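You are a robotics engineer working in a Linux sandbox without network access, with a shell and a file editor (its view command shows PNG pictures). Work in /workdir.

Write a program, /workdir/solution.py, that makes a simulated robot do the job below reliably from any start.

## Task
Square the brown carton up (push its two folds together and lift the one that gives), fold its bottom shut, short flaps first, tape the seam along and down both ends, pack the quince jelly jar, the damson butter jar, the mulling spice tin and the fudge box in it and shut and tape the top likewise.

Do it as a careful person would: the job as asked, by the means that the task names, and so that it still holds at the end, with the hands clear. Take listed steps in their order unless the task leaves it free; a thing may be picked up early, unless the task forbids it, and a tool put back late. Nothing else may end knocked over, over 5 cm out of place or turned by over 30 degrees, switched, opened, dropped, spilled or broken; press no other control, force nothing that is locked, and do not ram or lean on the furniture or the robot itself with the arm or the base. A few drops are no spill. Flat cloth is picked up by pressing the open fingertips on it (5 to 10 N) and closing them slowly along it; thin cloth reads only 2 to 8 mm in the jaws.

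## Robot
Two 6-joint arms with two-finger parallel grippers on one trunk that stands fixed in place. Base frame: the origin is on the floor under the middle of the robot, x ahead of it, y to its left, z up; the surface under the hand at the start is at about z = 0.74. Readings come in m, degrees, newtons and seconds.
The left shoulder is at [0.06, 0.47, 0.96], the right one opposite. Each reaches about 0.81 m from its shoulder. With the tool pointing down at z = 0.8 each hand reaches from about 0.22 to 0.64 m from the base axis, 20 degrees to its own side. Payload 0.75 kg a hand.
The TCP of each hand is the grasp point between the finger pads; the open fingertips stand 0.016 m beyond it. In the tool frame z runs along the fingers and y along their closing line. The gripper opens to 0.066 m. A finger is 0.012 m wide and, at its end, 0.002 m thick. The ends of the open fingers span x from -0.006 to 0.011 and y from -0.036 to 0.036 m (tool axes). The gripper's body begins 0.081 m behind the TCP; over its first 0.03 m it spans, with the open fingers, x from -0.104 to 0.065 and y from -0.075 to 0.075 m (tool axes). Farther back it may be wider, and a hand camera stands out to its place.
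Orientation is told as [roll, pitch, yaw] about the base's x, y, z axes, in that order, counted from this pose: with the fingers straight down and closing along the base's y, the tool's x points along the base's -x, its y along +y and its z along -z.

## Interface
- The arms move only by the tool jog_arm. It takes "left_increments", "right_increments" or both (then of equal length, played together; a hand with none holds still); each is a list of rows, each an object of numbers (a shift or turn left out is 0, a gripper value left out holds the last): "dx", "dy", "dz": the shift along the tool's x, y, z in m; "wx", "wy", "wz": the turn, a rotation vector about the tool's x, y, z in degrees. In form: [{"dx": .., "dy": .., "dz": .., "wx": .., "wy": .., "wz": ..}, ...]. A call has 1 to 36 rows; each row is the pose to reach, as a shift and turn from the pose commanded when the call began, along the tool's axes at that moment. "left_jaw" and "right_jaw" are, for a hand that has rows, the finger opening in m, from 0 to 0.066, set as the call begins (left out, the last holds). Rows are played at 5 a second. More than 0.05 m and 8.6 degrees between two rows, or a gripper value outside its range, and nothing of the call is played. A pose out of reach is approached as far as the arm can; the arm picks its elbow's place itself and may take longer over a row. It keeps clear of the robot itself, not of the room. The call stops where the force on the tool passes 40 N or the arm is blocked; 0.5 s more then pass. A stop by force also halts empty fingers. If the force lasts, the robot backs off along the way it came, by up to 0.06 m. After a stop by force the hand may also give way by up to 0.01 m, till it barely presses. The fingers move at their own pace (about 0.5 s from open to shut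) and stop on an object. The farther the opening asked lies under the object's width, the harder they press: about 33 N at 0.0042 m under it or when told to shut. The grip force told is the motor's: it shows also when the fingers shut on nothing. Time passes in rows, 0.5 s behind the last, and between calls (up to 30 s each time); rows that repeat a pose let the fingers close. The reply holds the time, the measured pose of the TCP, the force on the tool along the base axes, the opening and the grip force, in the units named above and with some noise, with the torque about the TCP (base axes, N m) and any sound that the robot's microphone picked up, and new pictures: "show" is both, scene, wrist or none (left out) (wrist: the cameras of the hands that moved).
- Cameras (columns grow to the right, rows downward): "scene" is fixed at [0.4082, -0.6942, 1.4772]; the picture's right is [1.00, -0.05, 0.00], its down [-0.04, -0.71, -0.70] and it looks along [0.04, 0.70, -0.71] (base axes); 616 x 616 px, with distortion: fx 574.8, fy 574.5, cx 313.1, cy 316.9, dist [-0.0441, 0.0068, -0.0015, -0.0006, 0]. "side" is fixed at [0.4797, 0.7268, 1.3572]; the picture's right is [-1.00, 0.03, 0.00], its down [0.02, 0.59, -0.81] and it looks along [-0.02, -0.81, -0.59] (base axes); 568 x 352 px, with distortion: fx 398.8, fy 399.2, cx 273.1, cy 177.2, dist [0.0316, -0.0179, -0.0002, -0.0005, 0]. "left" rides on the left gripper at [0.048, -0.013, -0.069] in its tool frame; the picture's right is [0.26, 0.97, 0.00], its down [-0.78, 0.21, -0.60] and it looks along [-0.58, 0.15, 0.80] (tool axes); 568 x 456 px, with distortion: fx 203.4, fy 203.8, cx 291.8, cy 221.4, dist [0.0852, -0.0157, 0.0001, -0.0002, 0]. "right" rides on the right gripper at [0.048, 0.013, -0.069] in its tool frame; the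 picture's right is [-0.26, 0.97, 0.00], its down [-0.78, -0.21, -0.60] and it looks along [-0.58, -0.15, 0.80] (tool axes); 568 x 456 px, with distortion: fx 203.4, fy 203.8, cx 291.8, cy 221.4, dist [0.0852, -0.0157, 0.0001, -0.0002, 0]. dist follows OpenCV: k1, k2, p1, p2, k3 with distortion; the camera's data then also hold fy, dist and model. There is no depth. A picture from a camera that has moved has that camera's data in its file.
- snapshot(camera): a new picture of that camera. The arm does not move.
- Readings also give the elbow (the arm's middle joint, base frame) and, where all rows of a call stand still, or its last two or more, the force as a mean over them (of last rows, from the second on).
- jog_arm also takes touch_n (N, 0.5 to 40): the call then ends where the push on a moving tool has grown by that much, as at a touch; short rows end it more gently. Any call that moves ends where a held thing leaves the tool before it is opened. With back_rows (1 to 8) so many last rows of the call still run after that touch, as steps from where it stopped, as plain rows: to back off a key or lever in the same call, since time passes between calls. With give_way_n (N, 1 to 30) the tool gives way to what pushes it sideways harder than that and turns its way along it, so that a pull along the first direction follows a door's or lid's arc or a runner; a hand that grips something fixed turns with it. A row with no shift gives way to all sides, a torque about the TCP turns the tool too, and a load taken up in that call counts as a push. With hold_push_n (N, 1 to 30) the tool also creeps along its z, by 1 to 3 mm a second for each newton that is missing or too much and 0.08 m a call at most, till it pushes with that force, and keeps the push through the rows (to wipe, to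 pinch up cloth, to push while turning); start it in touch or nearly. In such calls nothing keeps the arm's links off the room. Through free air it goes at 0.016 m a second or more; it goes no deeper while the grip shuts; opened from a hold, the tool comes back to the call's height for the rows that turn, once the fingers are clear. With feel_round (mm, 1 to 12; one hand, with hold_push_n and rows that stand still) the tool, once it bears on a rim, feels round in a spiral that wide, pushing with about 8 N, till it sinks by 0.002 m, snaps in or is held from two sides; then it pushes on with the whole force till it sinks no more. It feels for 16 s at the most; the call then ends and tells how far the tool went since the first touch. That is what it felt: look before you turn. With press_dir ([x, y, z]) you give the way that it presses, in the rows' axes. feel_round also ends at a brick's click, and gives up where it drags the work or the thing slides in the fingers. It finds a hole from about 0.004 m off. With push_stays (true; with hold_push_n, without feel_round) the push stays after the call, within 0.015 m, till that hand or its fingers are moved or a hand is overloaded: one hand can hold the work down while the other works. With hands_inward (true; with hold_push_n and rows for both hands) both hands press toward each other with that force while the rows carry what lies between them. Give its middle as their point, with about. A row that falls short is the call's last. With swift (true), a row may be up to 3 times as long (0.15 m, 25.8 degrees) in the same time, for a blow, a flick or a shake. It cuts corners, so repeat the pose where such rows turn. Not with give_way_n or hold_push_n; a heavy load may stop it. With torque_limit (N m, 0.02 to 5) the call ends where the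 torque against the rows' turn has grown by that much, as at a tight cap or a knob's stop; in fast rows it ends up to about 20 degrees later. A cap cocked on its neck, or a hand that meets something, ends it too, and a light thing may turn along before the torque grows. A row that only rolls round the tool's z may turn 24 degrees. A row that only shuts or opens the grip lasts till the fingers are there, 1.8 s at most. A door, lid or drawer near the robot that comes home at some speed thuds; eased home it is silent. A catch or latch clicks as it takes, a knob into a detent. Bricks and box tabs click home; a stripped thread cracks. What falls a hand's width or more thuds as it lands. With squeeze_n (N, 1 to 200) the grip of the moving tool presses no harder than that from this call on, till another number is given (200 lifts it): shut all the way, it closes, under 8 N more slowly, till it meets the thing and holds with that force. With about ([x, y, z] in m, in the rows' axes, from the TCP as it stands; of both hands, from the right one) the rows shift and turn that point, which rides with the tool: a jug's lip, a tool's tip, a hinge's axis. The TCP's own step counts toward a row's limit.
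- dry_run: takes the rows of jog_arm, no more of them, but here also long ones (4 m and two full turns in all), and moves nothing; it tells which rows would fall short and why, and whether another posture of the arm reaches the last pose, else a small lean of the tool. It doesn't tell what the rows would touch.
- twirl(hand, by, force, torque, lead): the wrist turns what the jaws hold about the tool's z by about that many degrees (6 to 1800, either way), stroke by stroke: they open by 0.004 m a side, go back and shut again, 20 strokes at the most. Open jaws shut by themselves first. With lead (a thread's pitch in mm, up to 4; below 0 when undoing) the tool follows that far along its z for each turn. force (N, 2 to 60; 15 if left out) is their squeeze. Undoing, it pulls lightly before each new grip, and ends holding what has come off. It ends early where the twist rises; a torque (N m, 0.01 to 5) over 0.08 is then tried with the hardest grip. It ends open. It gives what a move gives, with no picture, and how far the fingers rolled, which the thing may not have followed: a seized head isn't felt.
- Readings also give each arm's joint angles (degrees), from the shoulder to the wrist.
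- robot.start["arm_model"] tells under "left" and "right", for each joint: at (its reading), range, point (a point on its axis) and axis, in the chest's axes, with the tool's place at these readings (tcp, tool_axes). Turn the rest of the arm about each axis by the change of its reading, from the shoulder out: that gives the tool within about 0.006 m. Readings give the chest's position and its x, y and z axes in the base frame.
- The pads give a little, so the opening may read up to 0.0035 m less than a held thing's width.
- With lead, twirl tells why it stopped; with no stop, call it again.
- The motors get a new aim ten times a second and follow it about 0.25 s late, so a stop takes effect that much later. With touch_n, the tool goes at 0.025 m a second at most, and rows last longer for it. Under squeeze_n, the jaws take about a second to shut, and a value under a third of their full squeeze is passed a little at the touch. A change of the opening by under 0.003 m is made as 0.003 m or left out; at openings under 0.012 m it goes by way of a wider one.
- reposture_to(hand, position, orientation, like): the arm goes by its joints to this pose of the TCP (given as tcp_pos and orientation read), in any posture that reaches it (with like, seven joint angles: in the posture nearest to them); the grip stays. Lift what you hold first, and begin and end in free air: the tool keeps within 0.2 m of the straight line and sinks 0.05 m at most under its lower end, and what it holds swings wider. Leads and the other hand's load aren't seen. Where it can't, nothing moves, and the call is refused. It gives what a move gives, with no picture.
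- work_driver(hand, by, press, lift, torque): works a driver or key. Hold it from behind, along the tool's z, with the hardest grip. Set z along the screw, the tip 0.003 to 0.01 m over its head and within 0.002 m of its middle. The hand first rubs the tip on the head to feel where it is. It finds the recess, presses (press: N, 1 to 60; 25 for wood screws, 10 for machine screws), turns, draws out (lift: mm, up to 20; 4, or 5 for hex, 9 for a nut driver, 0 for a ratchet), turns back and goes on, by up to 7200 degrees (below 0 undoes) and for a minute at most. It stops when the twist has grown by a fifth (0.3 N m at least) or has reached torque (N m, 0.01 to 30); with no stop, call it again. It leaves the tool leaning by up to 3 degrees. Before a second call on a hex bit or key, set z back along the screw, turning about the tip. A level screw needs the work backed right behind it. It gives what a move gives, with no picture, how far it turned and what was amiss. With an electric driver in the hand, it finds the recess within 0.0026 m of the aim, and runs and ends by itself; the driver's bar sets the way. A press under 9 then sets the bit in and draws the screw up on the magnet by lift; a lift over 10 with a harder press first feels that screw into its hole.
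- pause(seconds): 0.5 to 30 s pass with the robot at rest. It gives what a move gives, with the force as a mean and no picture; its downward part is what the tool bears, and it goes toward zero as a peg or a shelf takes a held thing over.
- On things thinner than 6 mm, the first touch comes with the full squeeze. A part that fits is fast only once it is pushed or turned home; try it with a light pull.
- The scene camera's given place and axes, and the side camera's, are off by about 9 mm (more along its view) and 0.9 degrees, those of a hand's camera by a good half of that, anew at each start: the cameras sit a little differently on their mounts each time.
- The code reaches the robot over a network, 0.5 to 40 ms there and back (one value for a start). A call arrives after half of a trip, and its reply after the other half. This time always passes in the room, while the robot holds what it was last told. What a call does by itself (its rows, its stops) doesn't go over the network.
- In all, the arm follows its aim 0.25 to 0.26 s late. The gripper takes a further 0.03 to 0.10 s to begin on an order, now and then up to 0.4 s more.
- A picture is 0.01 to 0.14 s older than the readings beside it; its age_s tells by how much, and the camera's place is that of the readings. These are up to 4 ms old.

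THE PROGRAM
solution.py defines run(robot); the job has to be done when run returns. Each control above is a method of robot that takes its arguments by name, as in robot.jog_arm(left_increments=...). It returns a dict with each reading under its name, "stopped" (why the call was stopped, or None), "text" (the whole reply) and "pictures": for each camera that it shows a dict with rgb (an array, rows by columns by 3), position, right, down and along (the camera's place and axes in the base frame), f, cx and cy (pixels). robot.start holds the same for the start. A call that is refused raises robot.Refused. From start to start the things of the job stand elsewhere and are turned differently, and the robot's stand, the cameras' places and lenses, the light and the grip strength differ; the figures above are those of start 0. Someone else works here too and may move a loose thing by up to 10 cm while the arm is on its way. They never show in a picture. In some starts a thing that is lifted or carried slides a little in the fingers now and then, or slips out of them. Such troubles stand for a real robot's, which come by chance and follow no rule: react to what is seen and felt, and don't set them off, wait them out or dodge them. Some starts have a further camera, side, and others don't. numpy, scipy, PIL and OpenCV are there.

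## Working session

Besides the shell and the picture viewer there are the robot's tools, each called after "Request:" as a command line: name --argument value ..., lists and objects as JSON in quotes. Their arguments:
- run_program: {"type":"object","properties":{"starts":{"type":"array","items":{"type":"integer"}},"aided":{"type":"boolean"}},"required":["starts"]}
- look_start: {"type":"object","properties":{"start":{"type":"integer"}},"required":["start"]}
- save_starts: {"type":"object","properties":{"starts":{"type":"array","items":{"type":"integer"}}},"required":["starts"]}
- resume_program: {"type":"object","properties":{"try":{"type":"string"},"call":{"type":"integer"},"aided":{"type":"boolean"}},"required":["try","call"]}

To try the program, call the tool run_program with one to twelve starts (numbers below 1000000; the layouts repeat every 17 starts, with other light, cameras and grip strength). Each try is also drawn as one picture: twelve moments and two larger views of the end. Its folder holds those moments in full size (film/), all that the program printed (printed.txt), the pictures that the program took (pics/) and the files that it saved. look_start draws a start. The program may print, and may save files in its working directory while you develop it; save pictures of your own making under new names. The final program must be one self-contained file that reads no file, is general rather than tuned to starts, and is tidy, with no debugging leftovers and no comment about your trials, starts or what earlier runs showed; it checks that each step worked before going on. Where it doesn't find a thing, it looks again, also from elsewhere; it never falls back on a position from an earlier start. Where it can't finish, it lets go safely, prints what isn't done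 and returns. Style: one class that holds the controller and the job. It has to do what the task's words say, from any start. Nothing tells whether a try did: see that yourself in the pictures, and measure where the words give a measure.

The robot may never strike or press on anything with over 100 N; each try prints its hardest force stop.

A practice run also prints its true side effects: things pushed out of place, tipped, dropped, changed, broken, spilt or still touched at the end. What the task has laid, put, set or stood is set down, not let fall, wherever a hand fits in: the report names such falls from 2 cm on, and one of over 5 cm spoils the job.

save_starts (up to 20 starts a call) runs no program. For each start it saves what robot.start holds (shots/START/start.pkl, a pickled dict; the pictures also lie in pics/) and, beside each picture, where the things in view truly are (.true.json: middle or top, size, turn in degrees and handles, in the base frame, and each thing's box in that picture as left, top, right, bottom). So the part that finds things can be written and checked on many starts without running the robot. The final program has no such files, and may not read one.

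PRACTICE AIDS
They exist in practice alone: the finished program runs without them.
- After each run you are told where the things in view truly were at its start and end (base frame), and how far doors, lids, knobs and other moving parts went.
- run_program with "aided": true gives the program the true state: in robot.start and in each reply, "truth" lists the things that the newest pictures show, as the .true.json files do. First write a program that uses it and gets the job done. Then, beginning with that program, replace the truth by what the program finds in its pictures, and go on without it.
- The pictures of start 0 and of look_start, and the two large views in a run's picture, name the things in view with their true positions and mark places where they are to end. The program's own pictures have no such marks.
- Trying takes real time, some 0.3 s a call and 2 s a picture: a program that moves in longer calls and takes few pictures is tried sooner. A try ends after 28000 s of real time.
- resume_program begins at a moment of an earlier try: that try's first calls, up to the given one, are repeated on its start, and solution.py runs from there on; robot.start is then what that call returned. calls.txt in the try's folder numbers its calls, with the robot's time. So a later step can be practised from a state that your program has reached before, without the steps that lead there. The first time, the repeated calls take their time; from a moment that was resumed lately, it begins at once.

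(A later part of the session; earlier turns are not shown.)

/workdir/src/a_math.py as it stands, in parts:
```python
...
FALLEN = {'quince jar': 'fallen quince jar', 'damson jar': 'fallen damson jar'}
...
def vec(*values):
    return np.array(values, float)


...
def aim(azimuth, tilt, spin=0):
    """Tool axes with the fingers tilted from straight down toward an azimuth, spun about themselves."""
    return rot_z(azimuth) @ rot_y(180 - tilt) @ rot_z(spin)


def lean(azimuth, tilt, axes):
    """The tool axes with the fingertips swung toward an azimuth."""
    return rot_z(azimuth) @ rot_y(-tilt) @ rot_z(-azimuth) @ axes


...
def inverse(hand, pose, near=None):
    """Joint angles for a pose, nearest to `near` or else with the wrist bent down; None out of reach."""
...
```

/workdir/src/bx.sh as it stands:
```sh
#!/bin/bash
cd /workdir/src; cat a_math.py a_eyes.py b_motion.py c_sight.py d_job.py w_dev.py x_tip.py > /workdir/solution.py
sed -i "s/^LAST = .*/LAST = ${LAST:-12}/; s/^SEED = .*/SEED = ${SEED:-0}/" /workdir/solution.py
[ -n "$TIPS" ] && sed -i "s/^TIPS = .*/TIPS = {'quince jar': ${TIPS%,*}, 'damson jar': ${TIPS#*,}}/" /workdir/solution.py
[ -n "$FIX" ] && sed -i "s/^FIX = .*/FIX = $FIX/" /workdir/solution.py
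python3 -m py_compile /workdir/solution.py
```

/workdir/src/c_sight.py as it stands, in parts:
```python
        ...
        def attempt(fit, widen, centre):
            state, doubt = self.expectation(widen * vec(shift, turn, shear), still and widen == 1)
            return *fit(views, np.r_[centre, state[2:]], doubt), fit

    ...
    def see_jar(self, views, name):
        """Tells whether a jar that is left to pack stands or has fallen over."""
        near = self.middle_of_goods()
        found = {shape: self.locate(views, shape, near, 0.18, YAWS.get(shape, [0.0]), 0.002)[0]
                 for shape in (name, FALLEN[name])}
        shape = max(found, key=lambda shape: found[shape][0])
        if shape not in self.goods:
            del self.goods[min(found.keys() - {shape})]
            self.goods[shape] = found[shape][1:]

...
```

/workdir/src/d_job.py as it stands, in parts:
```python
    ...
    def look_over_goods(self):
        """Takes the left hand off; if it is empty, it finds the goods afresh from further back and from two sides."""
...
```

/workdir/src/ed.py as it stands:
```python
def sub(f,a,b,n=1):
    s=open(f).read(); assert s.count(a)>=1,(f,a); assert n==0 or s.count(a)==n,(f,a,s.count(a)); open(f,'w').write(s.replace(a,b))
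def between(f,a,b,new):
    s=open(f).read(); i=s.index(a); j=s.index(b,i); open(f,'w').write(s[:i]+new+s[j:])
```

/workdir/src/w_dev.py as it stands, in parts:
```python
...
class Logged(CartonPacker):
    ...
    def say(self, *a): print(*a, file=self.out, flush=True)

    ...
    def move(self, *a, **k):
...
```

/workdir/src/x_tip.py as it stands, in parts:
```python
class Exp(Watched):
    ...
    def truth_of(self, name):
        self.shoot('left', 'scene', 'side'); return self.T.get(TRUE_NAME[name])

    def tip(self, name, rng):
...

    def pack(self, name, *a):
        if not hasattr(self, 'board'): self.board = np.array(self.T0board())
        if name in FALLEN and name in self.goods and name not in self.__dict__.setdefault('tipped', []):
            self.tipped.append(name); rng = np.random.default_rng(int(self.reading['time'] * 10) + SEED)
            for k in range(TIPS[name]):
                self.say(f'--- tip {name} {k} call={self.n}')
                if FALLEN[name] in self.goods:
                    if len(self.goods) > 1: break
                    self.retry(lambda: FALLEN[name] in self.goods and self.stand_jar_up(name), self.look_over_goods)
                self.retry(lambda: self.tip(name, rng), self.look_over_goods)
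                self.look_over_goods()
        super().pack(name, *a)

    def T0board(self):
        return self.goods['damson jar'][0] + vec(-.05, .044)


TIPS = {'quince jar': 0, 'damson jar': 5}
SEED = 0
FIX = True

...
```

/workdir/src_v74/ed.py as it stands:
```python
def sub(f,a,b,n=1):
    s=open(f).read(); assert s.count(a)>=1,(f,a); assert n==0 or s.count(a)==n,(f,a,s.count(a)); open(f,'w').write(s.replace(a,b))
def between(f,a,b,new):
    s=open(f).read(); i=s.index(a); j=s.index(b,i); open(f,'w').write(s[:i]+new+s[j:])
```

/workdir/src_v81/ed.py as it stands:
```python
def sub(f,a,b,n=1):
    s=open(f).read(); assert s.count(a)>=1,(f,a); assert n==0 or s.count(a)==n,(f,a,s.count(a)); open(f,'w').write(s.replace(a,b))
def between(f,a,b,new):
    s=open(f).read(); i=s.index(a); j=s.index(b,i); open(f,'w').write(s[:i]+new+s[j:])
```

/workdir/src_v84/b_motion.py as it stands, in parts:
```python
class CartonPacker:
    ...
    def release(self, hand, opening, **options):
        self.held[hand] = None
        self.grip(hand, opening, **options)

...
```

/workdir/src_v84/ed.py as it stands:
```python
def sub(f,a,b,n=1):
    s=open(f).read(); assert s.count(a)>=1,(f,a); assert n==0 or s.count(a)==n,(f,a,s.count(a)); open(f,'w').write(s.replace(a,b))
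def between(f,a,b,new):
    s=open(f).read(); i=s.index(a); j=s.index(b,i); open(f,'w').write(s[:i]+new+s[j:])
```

```bash
cd /workdir/runs; cat > ../dev/tl.sh <<'E'
#!/bin/bash
sed -E 's/t=[0-9.]+ S\([^|]*//; s/ (spi|fud|qui)\[[^]]*\]t[0-9]( |$)/ /g' /workdir/runs/$1/out.txt | tr -s ' ' | awk -v f="${2:-=== 12}" 'index($0,f)==1{p=1} p' | cut -c1-${W:-170}
E
chmod +x ../dev/tl.sh; ../dev/tl.sh 087_start460 | head -120
```

```text
=== 12 pack the damson jar call=346 t=404.2 W=0
--- tip damson jar 0 call=346
 grasp damson jar -32 0.0 room 20
[347] hover:1776 |l e=[ 0 -1 3] F=[-12 7 -2] w=63 
 refine#0 dam[455 228]ERR[-4 7] 1.88
 grasp damson jar -32 0.0 room 20
[351] hover:1776 |l e=[ 1 -1 1] F=[11 -8 3] w=63 
[352] pick:1784 |l e=[3 0 3] F=[ 2 -2 6] w=63 
 refine#1 dam[455 227]ERR[-4 6] 1.95
[354] pick:1784 |l e=[3 1 3] F=[ 4 -2 5] w=63 
 refine#2 dam[455 226]ERR[-4 5] 2.00
[356] pick:1786 |l e=[3 2 3] F=[3 0 6] w=63 
[357] pick:1787 |l e=[3 2 2] F=[ 4 -1 5] w=63 
[358] pick:1787 |l e=[2 2 2] F=[ 3 -2 5] w=63 
[359] pick:1787 |l e=[3 2 2] F=[ 3 -2 6] w=63 
[360] pick:1787 |l e=[2 2 2] F=[ 4 -1 4] w=63 
[361] pick:1787 |l e=[2 2 2] F=[2 0 6] w=63 
[362] pick:1787 |l e=[2 2 2] F=[ 3 -2 6] w=63 
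[363] pick:1789 |l e=[1 2 1] F=[ 4 -2 9] w=45 dam[460 222 784]t2
[364] pick:1790 |l e=[ 0 2 -7] F=[ 0 0 -10] w=45 dam[459 222 903]t2
[365] tip:2198 |l e=[ 0 0 -4] F=[ 11 -11 -4] w=45 dam[416 254 898]t27
[366] tip:2199 |l e=[-1 -1 0] F=[ 2 -3 3] w=45 dam[415 253 814]t28
[367] tip:2200 |l e=[-1 -1 -2] F=[ 2 -3 3] w=66 
[368] back_off:1034 |l e=[-1 -1 -2] F=[ 2 -2 4] w=66 
[369] back_off:1036 |l e=[-1 -1 -5] F=[ 0 0 -8] w=66 
[370] look_over_goods:1870 |l e=[ 2 1 -3] F=[ 1 0 -9] w=66 
[372] look_over_goods:1870 |l e=[ 0 -2 -3] F=[ 11 -10 5] w=66 
 jar#5 dam[425 270]ERR[-4 5] y0 1.74 fal[445 274]ERR[16 9]8 y96 0.69 TRUE [0.429, 0.265, 0.784] 0 -92.0
 goods#5 dam[425 270]ERR[-4 5] 1.74
--- tip damson jar 1 call=375
 grasp damson jar -29 0.0 room 20
[376] hover:1776 |l e=[-1 1 0] F=[-12 6 -2] w=66 
 refine#6 dam[425 271]ERR[-4 6] 1.98
 grasp damson jar -29 0.0 room 20
[380] hover:1776 |l e=[-1 0 0] F=[-11 7 -2] w=66 
[381] pick:1784 |l e=[0 0 2] F=[ 2 -2 6] w=66 
 refine#7 dam[424 270]ERR[-5 5] 2.02
[383] pick:1784 |l e=[1 1 2] F=[ 3 -2 6] w=66 
 refine#8 dam[424 270]ERR[-5 5] 1.98
[385] pick:1786 |l e=[1 1 2] F=[ 3 -1 5] w=66 
[386] pick:1787 |l e=[1 1 1] F=[2 0 5] w=66 
[387] pick:1787 |l e=[2 0 2] F=[ 2 -1 6] w=66 
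[388] pick:1787 |l e=[2 0 1] F=[1 0 5] w=66 
[389] pick:1787 |l e=[1 1 2] F=[ 3 -1 6] w=66 
[390] pick:1787 |l e=[1 0 2] F=[ 4 -1 5] w=66 
[391] pick:1787 |l e=[1 0 1] F=[ 3 -1 6] w=66 
[392] pick:1789 |l e=[1 0 1] F=[0 1 6] w=44 
[393] pick:1790 |l e=[-1 1 -8] F=[ 0 -1 -10] w=44 dam[427 266 903]t1
[394] tip:2198 |l e=[ 1 2 -1] F=[-17 6 -3] w=44 dam[389 253 904]t36
[395] tip:2199 |l e=[1 2 0] F=[ 3 -1 4] w=44 dam[390 253 822]t35
[396] tip:2200 |l e=[ 1 2 -1] F=[1 0 4] w=66 
[397] back_off:1034 |l e=[ 1 2 -2] F=[1 0 3] w=66 
[398] back_off:1036 |l e=[ 1 0 -3] F=[-1 -1 -6] w=66 
[399] look_over_goods:1870 |l e=[ 2 1 -1] F=[ 8 -11 4] w=66 
[401] look_over_goods:1870 |l e=[1 0 0] F=[ 10 -10 5] w=66 
 jar#11 dam[364 254]ERR[-5 6] y0 1.60 fal[384 252]ERR[15 4]8 y84 0.63 TRUE [0.369, 0.248, 0.784] 0 -104.0
 goods#11 dam[364 254]ERR[-5 6] 1.60
--- tip damson jar 2 call=404
 grasp damson jar -35 0.0 room 20
[405] hover:1776 |l e=[1 1 0] F=[-10 7 -1] w=66 
 refine#12 dam[365 253]ERR[-4 5] 1.99
 grasp damson jar -35 0.0 room 20
[409] hover:1776 |l e=[2 1 0] F=[-11 8 -2] w=66 
[410] pick:1784 |l e=[1 0 2] F=[ 2 -1 6] w=66 
 refine#13 dam[364 253]ERR[-5 5] 1.88
[412] pick:1784 |l e=[2 0 2] F=[ 2 -1 5] w=66 
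 refine#14 dam[364 253]ERR[-5 5] 2.10
[414] pick:1786 |l e=[2 0 1] F=[ 2 -2 6] w=66 
[415] pick:1787 |l e=[2 0 0] F=[ 1 -1 6] w=66 
[416] pick:1787 |l e=[2 0 2] F=[ 2 -2 5] w=66 
[417] pick:1787 |l e=[2 0 1] F=[ 3 -1 5] w=66 
[418] pick:1787 |l e=[2 0 1] F=[ 2 -2 6] w=66 
[419] pick:1787 |l e=[1 1 1] F=[ 1 -1 6] w=66 
[420] pick:1787 |l e=[2 0 1] F=[ 2 -2 6] w=66 
[421] pick:1789 |l e=[1 0 1] F=[0 0 9] w=44 
[422] pick:1790 |l e=[-1 2 -5] F=[ 0 1 -11] w=44 dam[367 251 906]t1
[423] tip:2198 |l e=[ 0 1 -5] F=[12 -9 -4] w=44 dam[387 241 897]t27
[424] tip:2199 |l e=[-1 1 -2] F=[4 0 2] w=44 dam[387 241 817]t29
[425] tip:2200 |l e=[-1 2 -3] F=[-1 1 1] w=66 
[426] back_off:1034 |l e=[-1 2 -3] F=[-2 0 0] w=66 
[427] back_off:1036 |l e=[-1 3 -3] F=[ 1 -2 -10] w=66 
[428] look_over_goods:1870 |l e=[ 1 2 -2] F=[-3 9 -6] w=66 
[430] look_over_goods:1870 |l e=[-1 -1 -3] F=[ 8 -9 5] w=66 
 jar#17 dam[398 233]ERR[-3 6] y0 1.68 fal[426 229]ERR[25 2]13 y84 0.74 TRUE [0.401, 0.227, 0.784] 0 -109.0
 goods#17 dam[398 233]ERR[-3 6] 1.68
--- tip damson jar 3 call=433
 grasp damson jar -35 0.0 room 20
[434] hover:1776 |l e=[-2 2 0] F=[-12 6 -3] w=66 
 refine#18 dam[397 232]ERR[-4 5] 1.94
 grasp damson jar -35 0.0 room 20
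[438] hover:1776 |l e=[ 0 1 -1] F=[-11 8 -3] w=66 
[439] pick:1784 |l e=[-1 2 1] F=[ 2 -2 6] w=66 
 refine#19 dam[396 233]ERR[-5 6] 1.83
[441] pick:1784 |l e=[-1 1 2] F=[ 2 -3 5] w=66 
 refine#20 dam[396 232]ERR[-5 5] 2.02
[443] pick:1786 |l e=[1 1 2] F=[ 3 -1 6] w=66 
[444] pick:1787 |l e=[1 1 1] F=[ 2 -1 6] w=66 
[445] pick:1787 |l e=[1 1 1] F=[3 0 6] w=66 
[446] pick:1787 |l e=[1 1 2] F=[ 3 -2 6] w=66 
[447] pick:1787 |l e=[1 1 1] F=[ 2 -2 6] w=66 
[448] pick:1787 |l e=[1 1 1] F=[0 0 6] w=66 
[449] pick:1787 |l e=[1 1 2] F=[1 0 5] w=66 
[450] pick:1789 |l e=[1 0 1] F=[0 0 7] w=45 
[451] pick:1790 |l e=[-1 2 -8] F=[ 1 0 -11] w=45 dam[399 229 902]t1
[452] tip:2198 |l e=[ 0 2 -1] F=[-18 6 -4] w=45 dam[409 247 903]t34
[453] tip:2199 |l e=[0 2 1] F=[ 2 -2 4] w=45 dam[408 246 838]t34
[454] tip:2200 |l e=[0 3 0] F=[ 0 -1 4] w=66 
[455] back_off:1034 |l e=[0 3 0] F=[-1 0 4] w=66 
[456] back_off:1036 |l e=[ 0 2 -4] F=[-1 -1 -8] w=66 
[457] look_over_goods:1870 |l e=[ 3 0 -3] F=[ 7 -13 3] w=66 
[459] look_over_goods:1870 |l e=[ 0 -2 -1] F=[ 8 -10 5] w=66 
 jar#23 dam[386 248]ERR[-3 6] y0 1.66 fal[408 250]ERR[19 8]22 y96 0.73 TRUE [0.389, 0.242, 0.784] 0 -106.0
 goods#23 dam[386 248]ERR[-3 6] 1.66
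--- tip damson jar 4 call=462
 grasp damson jar -34 0.0 room 20
[463] hover:1776 |l e=[0 2 0] F=[-12 6 -1] w=66 
 refine#24 dam[386 247]ERR[-3 5] 1.91
 grasp damson jar -34 0.0 room 20
[467] hover:1776 |l e=[1 2 1] F=[-12 8 -2] w=66 
[468] pick:1784 |l e=[1 0 2] F=[ 2 -1 6] w=66 
```

```bash
cd /workdir/src; python3 - <<'E'
from ed import *
between('x_tip.py', "        way = rng.uniform(0, 360); place", "        self.release(", """        while True:
            way = rng.uniform(0, 360); place = self.board + rng.uniform(-.035, .035, 2); axes = lean(way, rng.uniform(52, 60), aim(rng.uniform(-150, 110), 0))
            q = inverse('left', (vec(*place, .83), axes)); q2 = inverse('left', (vec(*place, .93), axes))
            P = vec(*place, .83) + np.array([(-.115, 0, -.112), (-.115, 0, -.155), (0, .075, -.095), (0, -.075, -.095), (.07, 0, -.095), (0, 0, -.2)]) @ axes.T
            if q is not None and q2 is not None and abs(q[4]) > 20 and q[4] < 118 and q[2] > 25 and np.abs(q[[3, 5]]).max() < 165 and P[:, 2].min() > .8 and P[:, 0].min() > .23 and P[:, 1].min() > self.centre[1] + .19: break
        self.move(left=(vec(*place, .93), axes), swing=True)
        self.move(left=(vec(*place, rng.uniform(.83, .87)), axes))
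""")
E
bash bx.sh; cat > ../dev/tl.sh <<'E'
#!/bin/bash
sed -E 's/t=[0-9.]+ S\([^|]*//; s/ (spi|fud)\[[^]]*\]t[0-9]( |$)/ /g' /workdir/runs/$1/out.txt | tr -s ' ' | awk -v f="${2:-=== 12}" 'index($0,f)==1{p=1} p' | grep -v "${HIDE:-hover\|back_off\|look_over\|pick:\|tip:\|grasp\|goods#}" | cut -c1-${W:-170}
E
```

```text
(no output)
```

Request:
resume_program --try "083_start460" --call 346 --aided true

```text
start 460: the program ran to its end; ended at 713 s after 291 calls; force stops 0; side effects: none; picture: runs/088_start460/film.png
truly, at the start (base frame, m): brown carton middle [0.42, -0.14, 0.742], turned -90.0 degrees; quince jelly jar middle [0.458, 0.311, 0.784], turned -84.0 degrees; brown carton inside top [0.375, -0.14, 0.818], turned -90.0 degrees; damson butter jar middle [0.459, 0.221, 0.784], turned -84.0 degrees; mulling spice tin middle [0.358, 0.31, 0.773], turned -98.0 degrees; fudge box middle [0.359, 0.22, 0.766], turned -87.0 degrees; preserves board middle [0.409, 0.265, 0.744], turned -90.0 degrees; brown carton left bottom flap middle [0.335, -0.105, 0.748], turned to 0.0 degrees (shut 90.0, open 0.0); brown carton front bottom flap middle [0.331, -0.14, 0.742], turned to 0.0 degrees (shut 90.0, open 0.0); brown carton left wall middle [0.42, -0.105, 0.748], turned to 2.0 degrees (shut 90.0, open 0.0); brown carton back bottom flap middle [0.331, -0.29, 0.751], turned to 0.0 degrees (shut 90.0, open 0.0); brown carton left top flap middle [0.505, -0.105, 0.748], turned to 0.0 degrees (shut 90.0, open 0.0); brown carton back wall middle [0.42, -0.29, 0.751], turned to 178.0 degrees (shut 90.0, open 0.0); brown carton front top flap middle [0.509, -0.14, 0.742], turned to 0.0 degrees (shut 90.0, open 0.0); brown carton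 right bottom flap middle [0.335, -0.325, 0.744], turned to -0.0 degrees (shut 90.0, open 0.0); brown carton right wall middle [0.42, -0.325, 0.744], turned to 2.0 degrees (shut 90.0, open 0.0)
truly, at the end (base frame, m): brown carton middle [0.343, -0.131, 0.795], turned 180.0 degrees; quince jelly jar middle [0.337, -0.021, 0.78], turned -154.0 degrees; damson butter jar middle [0.28, -0.049, 0.784], turned -157.0 degrees; mulling spice tin middle [0.341, -0.088, 0.77], turned -160.0 degrees; fudge box middle [0.405, -0.068, 0.767], turned 178.0 degrees; brown carton back top flap middle [0.344, 0.054, 0.866], turned to -52.6 degrees (shut 90.0, open 0.0); brown carton front top flap middle [0.343, -0.162, 0.867], turned to -57.3 degrees (shut 90.0, open 0.0); brown carton left top flap middle [0.456, -0.053, 0.879], turned to 0.0 degrees (shut 90.0, open 0.0); brown carton back wall middle [0.344, 0.023, 0.792], turned to 90.3 degrees (shut 90.0, open 0.0); brown carton right top flap middle [0.232, -0.052, 0.879], turned to -0.0 degrees (shut 90.0, open 0.0); brown carton left wall middle [0.456, -0.055, 0.794], turned to 89.7 degrees (shut 90.0, open 0.0); brown carton right wall middle [0.232, -0.053, 0.794], turned to 89.7 degrees (shut 90.0, open 0.0); brown carton back bottom flap middle [0.344, -0.016, 0.742], turned to 90.2 degrees (shut 90.0, open 0.0); brown carton front bottom flap middle [0.344, -0.093, 0.743], turned to 89.0 degrees (shut 90.0, open 0.0); brown carton left bottom flap middle [0.417, -0.055, 0.747], turned to 89.9 degrees (shut 90.0, open 0.0); brown carton right bottom flap middle [0.27, -0.054, 0.747], turned to 89.9 degrees (shut 90.0, open 0.0)
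truly, parts that move: brown carton left bottom flap turns from 90 (shut) to 0 (open) degrees: 0 at the start, 0 to 89.9 on the way, 89.9 at the end; brown carton front bottom flap turns from 90 (shut) to 0 (open) degrees: 0 at the start, 0 to 89 on the way, 89 at the end; brown carton left wall turns from 90 (shut) to 0 (open) degrees: 2 at the start, 2 to 89.7 on the way, 89.7 at the end; brown carton back bottom flap turns from 90 (shut) to 0 (open) degrees: 0 at the start, 0 to 90.2 on the way, 90.2 at the end; brown carton left top flap turns from 90 (shut) to 0 (open) degrees: 0 at the start, 0 to 0 on the way, 0 at the end; brown carton back wall turns from 90 (shut) to 0 (open) degrees: 178 at the start, 90.3 to 178 on the way, 90.3 at the end; brown carton front top flap turns from 90 (shut) to 0 (open) degrees: 0 at the start, -57.4 to 0 on the way, -57.3 at the end; brown carton right bottom flap turns from 90 (shut) to 0 (open) degrees: -0 at the start, -0 to 89.9 on the way, 89.9 at the end
```

```bash
cd /workdir/runs; ../dev/tl.sh 088_start460 | head -130
```

```text
=== 12 pack the damson jar call=346 t=404.2 W=0
--- tip damson jar 0 call=346
 refine#0 dam[454 228]ERR[-5 7] 1.89
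 refine#1 dam[455 227]ERR[-4 6] 1.91
 refine#2 dam[455 226]ERR[-4 5] 2.02
 jar#5 dam[363 242]ERR[-3 5] y0 1.75 fal[369 234]ERR[ 3 -3]-6 y168 0.70 TRUE [0.366, 0.237, 0.784] 0 174.0
--- tip damson jar 1 call=375
 refine#6 dam[363 241]ERR[-3 4] 2.01
 refine#7 dam[363 241]ERR[-3 4] 1.80
 refine#8 dam[362 241]ERR[-4 4] 1.87
 jar#11 dam[380 299]ERR[-13 15] y0 0.71 fal[396 295]ERR[ 3 11]-1 y312 1.08 TRUE [0.393, 0.284, 0.775] 90 -47.0
--- tip damson jar 2 call=404
 refine#12 fal[388 292]ERR[-5 8]-1 1.20
 refine#13 fal[389 292]ERR[-4 8]0 1.23
 refine#14 fal[390 294]ERR[-3 10]0 1.23
[423] put:1823 |l e=[ 0 1 -1] F=[-9 6 0] w=53 dam[411 260 872]t90
[424] put:1824 |l e=[ 0 -1 -1] F=[ 4 -1 3] w=53 dam[411 258 786]t90
[425] put:1826 |l e=[ 0 -1 -1] F=[ 3 -1 3] w=53 dam[412 258 782]t90
[426] put:1826 |l e=[ 0 -1 0] F=[ 3 -2 4] w=53 dam[411 258 779]t90
[427] put:1826 |l e=[ 0 -1 -1] F=[ 2 -2 4] w=53 dam[411 258 775]t90
[428] put:1826 |l e=[ 0 -1 3] F=[ 1 0 12] w=53 dam[411 258 774]t90
[429] put:1826 |l e=[ 0 -1 7] F=[-1 0 19] w=53 dam[411 258 774]t90
[430] put:1827 |l e=[0 0 1] F=[0 0 6] w=66 dam[411 258 775]t90
[431] stand_jar_up:1836 |l e=[2 1 1] F=[ 2 -2 4] w=66 dam[411 258 775]t90
[432] stand_jar_up:1837 |l e=[2 0 1] F=[ 2 -2 4] w=53 dam[413 258 774]t90
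[433] stand_jar_up:1838 |l e=[-1 2 -7] F=[ -1 0 -12] w=53 dam[411 260 859]t89
[434] put:1823 |l e=[ 0 1 -3] F=[ 1 -1 3] w=53 dam[411 264 874]t2
[435] put:1824 |l e=[-1 2 -2] F=[-10 2 4] w=53 dam[410 265 789]t2
[436] put:1826 |l e=[ 0 2 -2] F=[-11 2 4] w=53 dam[412 265 785]t2
[437] put:1826 |l e=[1 2 1] F=[-14 4 11] w=53 
[438] put:1826 |l e=[2 2 5] F=[-17 7 19] w=53 
[439] put:1827 |l e=[4 3 1] F=[-7 2 6] w=66 
[440] stand_jar_up:1841 |l e=[-1 1 -6] F=[-1 0 -9] w=66 
 refine#15 dam[409 270]ERR[-3 5] 1.97
 refine#16 dam[408 270]ERR[-4 5] 2.03
 refine#17 dam[408 270]ERR[-4 5] 2.09
 jar#20 dam[350 276]ERR[-47 -3] y0 0.82 fal[386 286]ERR[-11 7]5 y108 0.85 TRUE [0.397, 0.279, 0.775] 90 103.0
--- tip damson jar 3 call=469
 refine#21 fal[395 286]ERR[-2 7]2 1.19
 refine#22 fal[394 286]ERR[-3 7]2 1.16
 refine#23 fal[394 285]ERR[-3 6]0 1.22
[488] put:1823 |l e=[ 1 0 -2] F=[-9 6 1] w=52 dam[412 270 872]t91
[489] put:1824 |l e=[ 1 1 -1] F=[ 3 -2 3] w=52 dam[412 270 787]t91
[490] put:1826 |l e=[ 0 1 -1] F=[ 3 -2 4] w=52 dam[411 271 783]t91
[491] put:1826 |l e=[-1 1 -2] F=[-1 0 2] w=52 dam[410 271 778]t91
[492] put:1826 |l e=[ 0 1 -1] F=[3 0 4] w=52 dam[411 271 776]t91
[493] put:1826 |l e=[1 0 2] F=[ 0 0 12] w=52 dam[411 270 775]t91
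[494] put:1826 |l e=[1 0 6] F=[-5 2 18] w=52 dam[411 270 774]t90
[495] put:1827 |l e=[-1 1 -1] F=[-4 2 6] w=66 dam[405 270 775]t90
[496] stand_jar_up:1836 |l e=[2 1 0] F=[ 4 -1 4] w=66 dam[409 270 775]t90
[497] stand_jar_up:1837 |l e=[ 0 1 -1] F=[ 4 -1 3] w=52 dam[412 270 775]t90
[498] stand_jar_up:1838 |l e=[ 1 2 -7] F=[ 3 0 -11] w=52 dam[412 271 860]t90
[499] put:1823 |l e=[ 0 2 -7] F=[ 1 1 -11] w=52 dam[411 267 882]t1
[500] put:1824 |l e=[ 0 1 -1] F=[3 0 3] w=52 dam[411 266 802]t0
[501] put:1826 |l e=[-1 2 -2] F=[-2 0 4] w=52 dam[410 266 797]t0
[502] put:1826 |l e=[-2 2 -2] F=[-4 2 4] w=52 dam[410 266 792]t0
[503] put:1826 |l e=[-3 2 -3] F=[-8 2 5] w=52 dam[409 266 788]t1
[504] put:1826 |l e=[-3 2 -3] F=[-9 2 4] w=52 
[505] put:1826 |l e=[-2 2 1] F=[-16 5 14] w=53 
[506] put:1826 |l e=[0 1 4] F=[-17 9 22] w=53 
[507] put:1827 |l e=[ 1 1 -1] F=[-10 3 7] w=66 
[508] stand_jar_up:1841 |l e=[ 0 2 -5] F=[-1 1 -9] w=66 
 refine#24 dam[407 271]ERR[-3 6] 1.98
 refine#25 dam[406 270]ERR[-4 5] 2.07
 refine#26 dam[406 270]ERR[-4 5] 2.07
 jar#29 dam[398 250]ERR[-8 7] y0 0.72 fal[410 248]ERR[4 5]2 y72 1.01 TRUE [0.406, 0.243, 0.775] 90 -110.0
--- tip damson jar 4 call=537
 refine#30 fal[403 248]ERR[-3 5]0 1.45
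 refine#31 fal[404 247]ERR[-2 4]0 1.43
 refine#32 fal[404 247]ERR[-2 4]0 1.37
[556] put:1823 |l e=[ 0 0 -2] F=[ 1 -2 5] w=51 dam[411 269 874]t91
[557] put:1824 |l e=[ 1 1 -2] F=[ 2 -2 4] w=51 dam[412 271 788]t91
[558] put:1826 |l e=[ 1 1 -2] F=[ 2 -2 3] w=51 dam[412 271 784]t91
[559] put:1826 |l e=[ 1 1 -2] F=[ 2 -3 3] w=51 dam[412 271 780]t91
[560] put:1826 |l e=[ 1 1 -2] F=[ 3 -2 4] w=51 dam[412 271 776]t91
[561] put:1826 |l e=[1 1 0] F=[ 1 -1 11] w=51 dam[412 270 775]t90
[562] put:1826 |l e=[1 1 3] F=[ 0 -1 18] w=51 dam[412 270 774]t90
[563] put:1827 |l e=[ 1 1 -1] F=[ 1 -2 5] w=66 dam[404 270 775]t90
[564] stand_jar_up:1836 |l e=[3 2 0] F=[ 4 -1 4] w=66 dam[411 270 775]t90
[565] stand_jar_up:1837 |l e=[ 2 2 -1] F=[1 0 6] w=52 dam[413 271 775]t90
[566] stand_jar_up:1838 |l e=[-1 3 -8] F=[ 0 0 -11] w=52 dam[411 272 859]t90
[567] put:1823 |l e=[ 0 3 -8] F=[ 2 1 -11] w=52 dam[412 267 880]t1
[568] put:1824 |l e=[-1 1 -1] F=[ 3 -2 3] w=52 dam[411 265 801]t0
[569] put:1826 |l e=[-1 1 -3] F=[2 0 3] w=52 dam[411 265 795]t0
[570] put:1826 |l e=[-2 1 -3] F=[-2 0 4] w=52 dam[409 265 791]t1
[571] put:1826 |l e=[-3 2 -3] F=[-6 1 4] w=52 dam[409 266 787]t1
[572] put:1826 |l e=[-3 2 -2] F=[-13 3 8] w=53 
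[573] put:1826 |l e=[-2 2 2] F=[-19 7 17] w=53 
[574] put:1827 |l e=[-1 2 -2] F=[-10 3 6] w=66 
[575] stand_jar_up:1841 |l e=[ 0 3 -5] F=[ 0 0 -8] w=66 
 refine#33 dam[405 270]ERR[-4 5] 2.01
 refine#34 dam[404 270]ERR[-5 5] 2.00
 refine#35 dam[404 271]ERR[-5 6] 2.05
 jar#38 dam[384 235]ERR[-2 4] y0 1.38 fal[404 235]ERR[18 4]-71 y96 0.60 TRUE [0.386, 0.231, 0.784] 0 -13.0
 refine#39 dam[383 235]ERR[-3 4] 1.87
 refine#40 dam[382 236]ERR[-4 5] 1.59
 refine#41 dam[382 236]ERR[-4 5] 1.95
[623] place:1802 |l e=[ 1 3 -4] F=[-13 15 -9] w=44 dam[348 87 967]t9
 see#42 ag[29 72 -7 56] 0.5s [343 -50] A-0 sk-1 fl[ 0 -53 -1 -59] ERR[ 0 4 0 -1][ 0 -1 -1 -1] spi[ -2 -38 22]t2 qui[-7 29 32]t1
[628] place:1805 |l e=[ 2 3 -4] F=[-13 26 -3] w=44 dam[282 -51 832]t3
[629] place:1806 |l e=[ 1 3 -4] F=[-12 28 -2] w=44 dam[280 -50 787]t1
[630] place:1810 |l e=[ 0 2 -4] F=[-10 21 0] w=63 
[631] place:1811 |l e=[ 0 0 -5] F=[ 15 -22 3] w=63 
 packed#43 damson jar True
[633] place:1814 |l e=[ 1 -1 -4] F=[ 15 -17 4] w=63 
 see#44 ag[28 63 36 54] 0.4s [343 -50] A-0 sk-1 fl[ 0 -53 0 -58] ERR[ 0 4 0 -1][ 0 -1 0 -1] spi[ -2 -38 22]t2 qui[-6 29 32]t1 dam[-63 1 36]t1
=== END 712.6
```

```bash
cd /workdir/src; python3 - <<'E'
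from ed import *
between('x_tip.py', "        while True:\n            way", "        self.release(", """        wide = rng.random() < .4 and len(self.goods) == 1
        for n in range(20000):
            way = rng.uniform(0, 360); place = self.board + (rng.uniform((-.14, -.1), (.14, .02)) if wide else rng.uniform(-.05, .05, 2) * (1, .8)); axes = lean(way, rng.uniform(58, 66), aim(rng.uniform(-150, 110), 0))
            q = inverse('left', (vec(*place, .83), axes)); q2 = inverse('left', (vec(*place, .93), axes))
            P = vec(*place, .83) + np.array([(-.115, 0, -.112), (-.115, 0, -.155), (0, .075, -.095), (0, -.075, -.095), (.07, 0, -.095), (0, 0, -.2), (0, 0, .05), (0, 0, 0)]) @ axes.T
            if any(np.linalg.norm(P[:, :2] - p, axis=1).min() < .075 for o, (p, _) in self.goods.items() if o != name): continue
            if q is not None and q2 is not None and abs(q[4]) > 20 and q[4] < 118 and q[2] > 25 and np.abs(q[[3, 5]]).max() < 165 and P[:, 2].min() > .795 and P[:, 0].min() > .23 and P[:, 1].min() > self.centre[1] + .17: break
        else: place, axes = self.goods[name][0], aim(self.grasp[0], 5)
        self.move(left=(vec(*place, .93), axes), swing=True)
        self.move(left=(vec(*place, rng.uniform(.83, .86)), axes))
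""")
between('x_tip.py', "    def pack(self", "    def T0board", """    def pack(self, name, *a):
        if not hasattr(self, 'board'): self.board = np.array(self.T0board())
        if not hasattr(self, 'tips'):
            self.rng2 = np.random.default_rng(int(self.reading['time'] * 10) + SEED); self.tips = dict(TIPS)
            if all(TIPS.values()): self.tips[list(TIPS)[int(self.rng2.random() < .4)]] = 0
        self.tip_till_fallen(name)
        super().pack(name, *a)

    def tip_till_fallen(self, name):
        while self.tips.get(name) and name in self.goods:
            self.tips[name] -= 1; self.say(f'--- tip {name} call={self.n}')
            self.attempt(lambda: self.tip(name, self.rng2)); self.look_over_goods()

    def stand_jar_up(self, name):
        while FALLEN[name] in self.goods:
            super().stand_jar_up(name)
            t = self.truth_of(name) or {}; self.say('   stood', name, t.get('centre'), t.get('foot_top_z'), t.get('tilt'), 'BAD' * (t.get('tilt') != 0))
            self.tip_till_fallen(name)

""")
sub('x_tip.py', "self.tips[list(TIPS)[int(self.rng2.random() < .4)]] = 0", "self.tips[list(TIPS)[int(self.rng2.random() < .6)]] = 0")
sub('c_sight.py', "shape = max(found, key=lambda shape: found[shape][0])", "shape = FALLEN[name] if found[FALLEN[name]][0] > 0.75 * found[name][0] else name")
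E
TIPS=4,4 bash bx.sh
```

```text
(no output)
```

Request:
run_program --starts '[601,602,603,604,605,606,608,610,611,612]' --aided true

```text
start 601: the program ran to its end; ended at 713 s after 658 calls; force stops 0; side effects: none; picture: runs/089_start601/film.png
truly, at the start (base frame, m): brown carton middle [0.37, -0.14, 0.742], turned -90.0 degrees; quince jelly jar middle [0.354, 0.187, 0.784], turned -173.0 degrees; brown carton inside top [0.325, -0.14, 0.818], turned -90.0 degrees; damson butter jar middle [0.264, 0.185, 0.784], turned -173.0 degrees; mulling spice tin middle [0.352, 0.287, 0.773], turned 173.0 degrees; fudge box middle [0.262, 0.285, 0.766], turned -176.0 degrees; preserves board middle [0.308, 0.236, 0.744], turned -179.0 degrees; brown carton left bottom flap middle [0.285, -0.105, 0.748], turned to 0.0 degrees (shut 90.0, open 0.0); brown carton front bottom flap middle [0.281, -0.14, 0.742], turned to 0.0 degrees (shut 90.0, open 0.0); brown carton left wall middle [0.37, -0.105, 0.748], turned to 2.0 degrees (shut 90.0, open 0.0); brown carton left top flap middle [0.455, -0.105, 0.748], turned to 0.0 degrees (shut 90.0, open 0.0); brown carton back bottom flap middle [0.281, -0.29, 0.751], turned to 0.0 degrees (shut 90.0, open 0.0); brown carton front top flap middle [0.459, -0.14, 0.742], turned to 0.0 degrees (shut 90.0, open 0.0); brown carton back wall middle [0.37, -0.29, 0.751], turned to 178.0 degrees (shut 90.0, open 0.0); brown carton right bottom flap middle [0.285, -0.325, 0.744], turned to -0.0 degrees (shut 90.0, open 0.0); brown carton right wall middle [0.37, -0.325, 0.744], turned to 2.0 degrees (shut 90.0, open 0.0)
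truly, at the end (base frame, m): brown carton middle [0.343, -0.128, 0.792], turned 180.0 degrees; quince jelly jar middle [0.34, -0.025, 0.78], turned 24.0 degrees; damson butter jar middle [0.275, -0.049, 0.783], turned 62.0 degrees; mulling spice tin middle [0.337, -0.084, 0.769], turned 115.0 degrees; fudge box middle [0.406, -0.068, 0.765], turned 178.0 degrees; brown carton back top flap middle [0.343, 0.056, 0.865], turned to -54.3 degrees (shut 90.0, open 0.0); brown carton front top flap middle [0.343, -0.16, 0.864], turned to -56.0 degrees (shut 90.0, open 0.0); brown carton right top flap middle [0.231, -0.051, 0.877], turned to -0.0 degrees (shut 90.0, open 0.0); brown carton back wall middle [0.343, 0.025, 0.792], turned to 90.2 degrees (shut 90.0, open 0.0); brown carton left top flap middle [0.455, -0.052, 0.877], turned to 0.0 degrees (shut 90.0, open 0.0); brown carton right wall middle [0.231, -0.051, 0.792], turned to 89.8 degrees (shut 90.0, open 0.0); brown carton left wall middle [0.455, -0.052, 0.792], turned to 89.8 degrees (shut 90.0, open 0.0); brown carton back bottom flap middle [0.343, -0.013, 0.742], turned to 90.2 degrees (shut 90.0, open 0.0); brown carton front bottom flap middle [0.343, -0.09, 0.742], turned to 90.2 degrees (shut 90.0, open 0.0); preserves board middle [0.308, 0.235, 0.744], turned -179.0 degrees; brown carton right bottom flap middle [0.269, -0.051, 0.746], turned to 89.9 degrees (shut 90.0, open 0.0)
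truly, parts that move: brown carton left bottom flap turns from 90 (shut) to 0 (open) degrees: 0 at the start, 0 to 105.2 on the way, 89.9 at the end; brown carton front bottom flap turns from 90 (shut) to 0 (open) degrees: 0 at the start, -4.2 to 90.3 on the way, 90.2 at the end; brown carton left wall turns from 90 (shut) to 0 (open) degrees: 2 at the start, 2 to 135 on the way, 89.8 at the end; brown carton left top flap turns from 90 (shut) to 0 (open) degrees: 0 at the start, 0 to 0 on the way, 0 at the end; brown carton back bottom flap turns from 90 (shut) to 0 (open) degrees: 0 at the start, -1.5 to 90.3 on the way, 90.2 at the end; brown carton front top flap turns from 90 (shut) to 0 (open) degrees: 0 at the start, -112.1 to 4.9 on the way, -56 at the end; brown carton back wall turns from 90 (shut) to 0 (open) degrees: 178 at the start, 45 to 178 on the way, 90.2 at the end; brown carton right bottom flap turns from 90 (shut) to 0 (open) degrees: -0 at the start, -0 to 107.4 on the way, 89.9 at the end
Trying again, as the fallen quince jar slipped out of the fingers
Trying again, as the quince jar slipped out of the fingers

start 602: the program ran to its end; ended at 695 s after 636 calls; force stops 0; side effects: none; picture: runs/089_start602/film.png
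truly, at the start (base frame, m): quince jelly jar middle [0.573, 0.348, 0.784], turned -101.0 degrees; brown carton inside top [0.425, -0.09, 0.818], turned -90.0 degrees; damson butter jar middle [0.547, 0.262, 0.784], turned -101.0 degrees; mulling spice tin middle [0.477, 0.377, 0.773], turned -115.0 degrees; fudge box middle [0.452, 0.29, 0.766], turned -104.0 degrees; brown carton left bottom flap middle [0.385, -0.055, 0.748], turned to 0.0 degrees (shut 90.0, open 0.0); brown carton front bottom flap middle [0.381, -0.09, 0.742], turned to 0.0 degrees (shut 90.0, open 0.0); brown carton left wall middle [0.47, -0.055, 0.748], turned to 2.0 degrees (shut 90.0, open 0.0); brown carton back bottom flap middle [0.381, -0.24, 0.751], turned to 0.0 degrees (shut 90.0, open 0.0); brown carton back wall middle [0.47, -0.24, 0.751], turned to 178.0 degrees (shut 90.0, open 0.0); brown carton left top flap middle [0.555, -0.055, 0.748], turned to 0.0 degrees (shut 90.0, open 0.0); brown carton right bottom flap middle [0.385, -0.275, 0.744], turned to -0.0 degrees (shut 90.0, open 0.0); brown carton front top flap middle [0.559, -0.09, 0.742], turned to 0.0 degrees (shut 90.0, open 0.0); brown carton right wall middle [0.47, -0.275, 0.744], turned to 2.0 degrees (shut 90.0, open 0.0); brown carton back top flap middle [0.559, -0.24, 0.751], turned to 0.0 degrees (shut 90.0, open 0.0); brown carton right top flap middle [0.555, -0.275, 0.744], turned to -0.0 degrees (shut 90.0, open 0.0)
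truly, at the end (base frame, m): brown carton middle [0.379, -0.114, 0.794], turned 179.0 degrees; quince jelly jar middle [0.373, -0.008, 0.78], turned -179.0 degrees; damson butter jar middle [0.305, -0.033, 0.784], turned 177.0 degrees; mulling spice tin middle [0.373, -0.073, 0.769], turned 168.0 degrees; fudge box middle [0.438, -0.053, 0.766], turned 177.0 degrees; brown carton back top flap middle [0.376, 0.072, 0.865], turned to -53.7 degrees (shut 90.0, open 0.0); brown carton front top flap middle [0.379, -0.144, 0.867], turned to -55.3 degrees (shut 90.0, open 0.0); brown carton left top flap middle [0.489, -0.037, 0.878], turned to 0.0 degrees (shut 90.0, open 0.0); brown carton back wall middle [0.375, 0.04, 0.792], turned to 92.3 degrees (shut 90.0, open 0.0); brown carton right top flap middle [0.265, -0.035, 0.878], turned to -0.0 degrees (shut 90.0, open 0.0); brown carton left wall middle [0.489, -0.038, 0.793], turned to 87.7 degrees (shut 90.0, open 0.0); brown carton right wall middle [0.265, -0.035, 0.793], turned to 87.7 degrees (shut 90.0, open 0.0); brown carton back bottom flap middle [0.375, 0.001, 0.742], turned to 90.2 degrees (shut 90.0, open 0.0); brown carton front bottom flap middle [0.38, -0.076, 0.743], turned to 89.3 degrees (shut 90.0, open 0.0); brown carton left bottom flap middle [0.451, -0.04, 0.747], turned to 89.9 degrees (shut 90.0, open 0.0); brown carton right bottom flap middle [0.304, -0.035, 0.746], turned to 89.9 degrees (shut 90.0, open 0.0)
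truly, parts that move: brown carton left bottom flap turns from 90 (shut) to 0 (open) degrees: 0 at the start, 0 to 105.4 on the way, 89.9 at the end; brown carton front bottom flap turns from 90 (shut) to 0 (open) degrees: 0 at the start, -4.5 to 90.3 on the way, 89.3 at the end; brown carton left wall turns from 90 (shut) to 0 (open) degrees: 2 at the start, 2 to 135 on the way, 87.7 at the end; brown carton back bottom flap turns from 90 (shut) to 0 (open) degrees: 0 at the start, -1.5 to 90.3 on the way, 90.2 at the end; brown carton back wall turns from 90 (shut) to 0 (open) degrees: 178 at the start, 45 to 178 on the way, 92.3 at the end; brown carton left top flap turns from 90 (shut) to 0 (open) degrees: 0 at the start, 0 to 0 on the way, 0 at the end; brown carton right bottom flap turns from 90 (shut) to 0 (open) degrees: -0 at the start, -0 to 108 on the way, 89.9 at the end; brown carton front top flap turns from 90 (shut) to 0 (open) degrees: 0 at the start, -111.8 to 5.7 on the way, -55.3 at the end

start 603: the program ran to its end; ended at 782 s after 708 calls; force stops 0; side effects: none; picture: runs/089_start603/film.png
truly, at the start (base frame, m): brown carton middle [0.42, -0.14, 0.742], turned -90.0 degrees; quince jelly jar middle [0.514, 0.244, 0.784], turned -85.0 degrees; brown carton inside top [0.375, -0.14, 0.818], turned -90.0 degrees; damson butter jar middle [0.512, 0.154, 0.784], turned -85.0 degrees; mulling spice tin middle [0.414, 0.246, 0.773], turned -99.0 degrees; fudge box middle [0.412, 0.156, 0.766], turned -88.0 degrees; brown carton front bottom flap middle [0.331, -0.14, 0.742], turned to 0.0 degrees (shut 90.0, open 0.0); brown carton left bottom flap middle [0.335, -0.105, 0.748], turned to 0.0 degrees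 (shut 90.0, open 0.0); brown carton back bottom flap middle [0.331, -0.29, 0.751], turned to 0.0 degrees (shut 90.0, open 0.0); brown carton left wall middle [0.42, -0.105, 0.748], turned to 2.0 degrees (shut 90.0, open 0.0); brown carton back wall middle [0.42, -0.29, 0.751], turned to 178.0 degrees (shut 90.0, open 0.0); brown carton right bottom flap middle [0.335, -0.325, 0.744], turned to -0.0 degrees (shut 90.0, open 0.0); brown carton right wall middle [0.42, -0.325, 0.744], turned to 2.0 degrees (shut 90.0, open 0.0); brown carton front top flap middle [0.509, -0.14, 0.742], turned to 0.0 degrees (shut 90.0, open 0.0); brown carton left top flap middle [0.505, -0.105, 0.748], turned to 0.0 degrees (shut 90.0, open 0.0); brown carton back top flap middle [0.509, -0.29, 0.751], turned to 0.0 degrees (shut 90.0, open 0.0)
truly, at the end (base frame, m): brown carton middle [0.349, -0.127, 0.796], turned 180.0 degrees; quince jelly jar middle [0.341, -0.021, 0.781], turned -151.0 degrees; brown carton inside top [0.349, -0.052, 0.75], turned 180.0 degrees; damson butter jar middle [0.281, -0.044, 0.785], turned -13.0 degrees; mulling spice tin middle [0.342, -0.084, 0.77], turned -158.0 degrees; fudge box middle [0.408, -0.065, 0.768], turned 179.0 degrees; brown carton back top flap middle [0.345, 0.058, 0.866], turned to -51.1 degrees (shut 90.0, open 0.0); brown carton front top flap middle [0.348, -0.157, 0.869], turned to -56.8 degrees (shut 90.0, open 0.0); brown carton left top flap middle [0.459, -0.049, 0.879], turned to 0.0 degrees (shut 90.0, open 0.0); brown carton back wall middle [0.345, 0.027, 0.792], turned to 91.8 degrees (shut 90.0, open 0.0); brown carton right top flap middle [0.235, -0.047, 0.879], turned to -0.0 degrees (shut 90.0, open 0.0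); brown carton left wall middle [0.459, -0.051, 0.794], turned to 88.2 degrees (shut 90.0, open 0.0); brown carton right wall middle [0.235, -0.049, 0.794], turned to 88.2 degrees (shut 90.0, open 0.0); brown carton back bottom flap middle [0.345, -0.013, 0.743], turned to 90.1 degrees (shut 90.0, open 0.0); brown carton front bottom flap middle [0.349, -0.09, 0.744], turned to 88.4 degrees (shut 90.0, open 0.0); preserves board middle [0.464, 0.2, 0.744], turned -91.0 degrees
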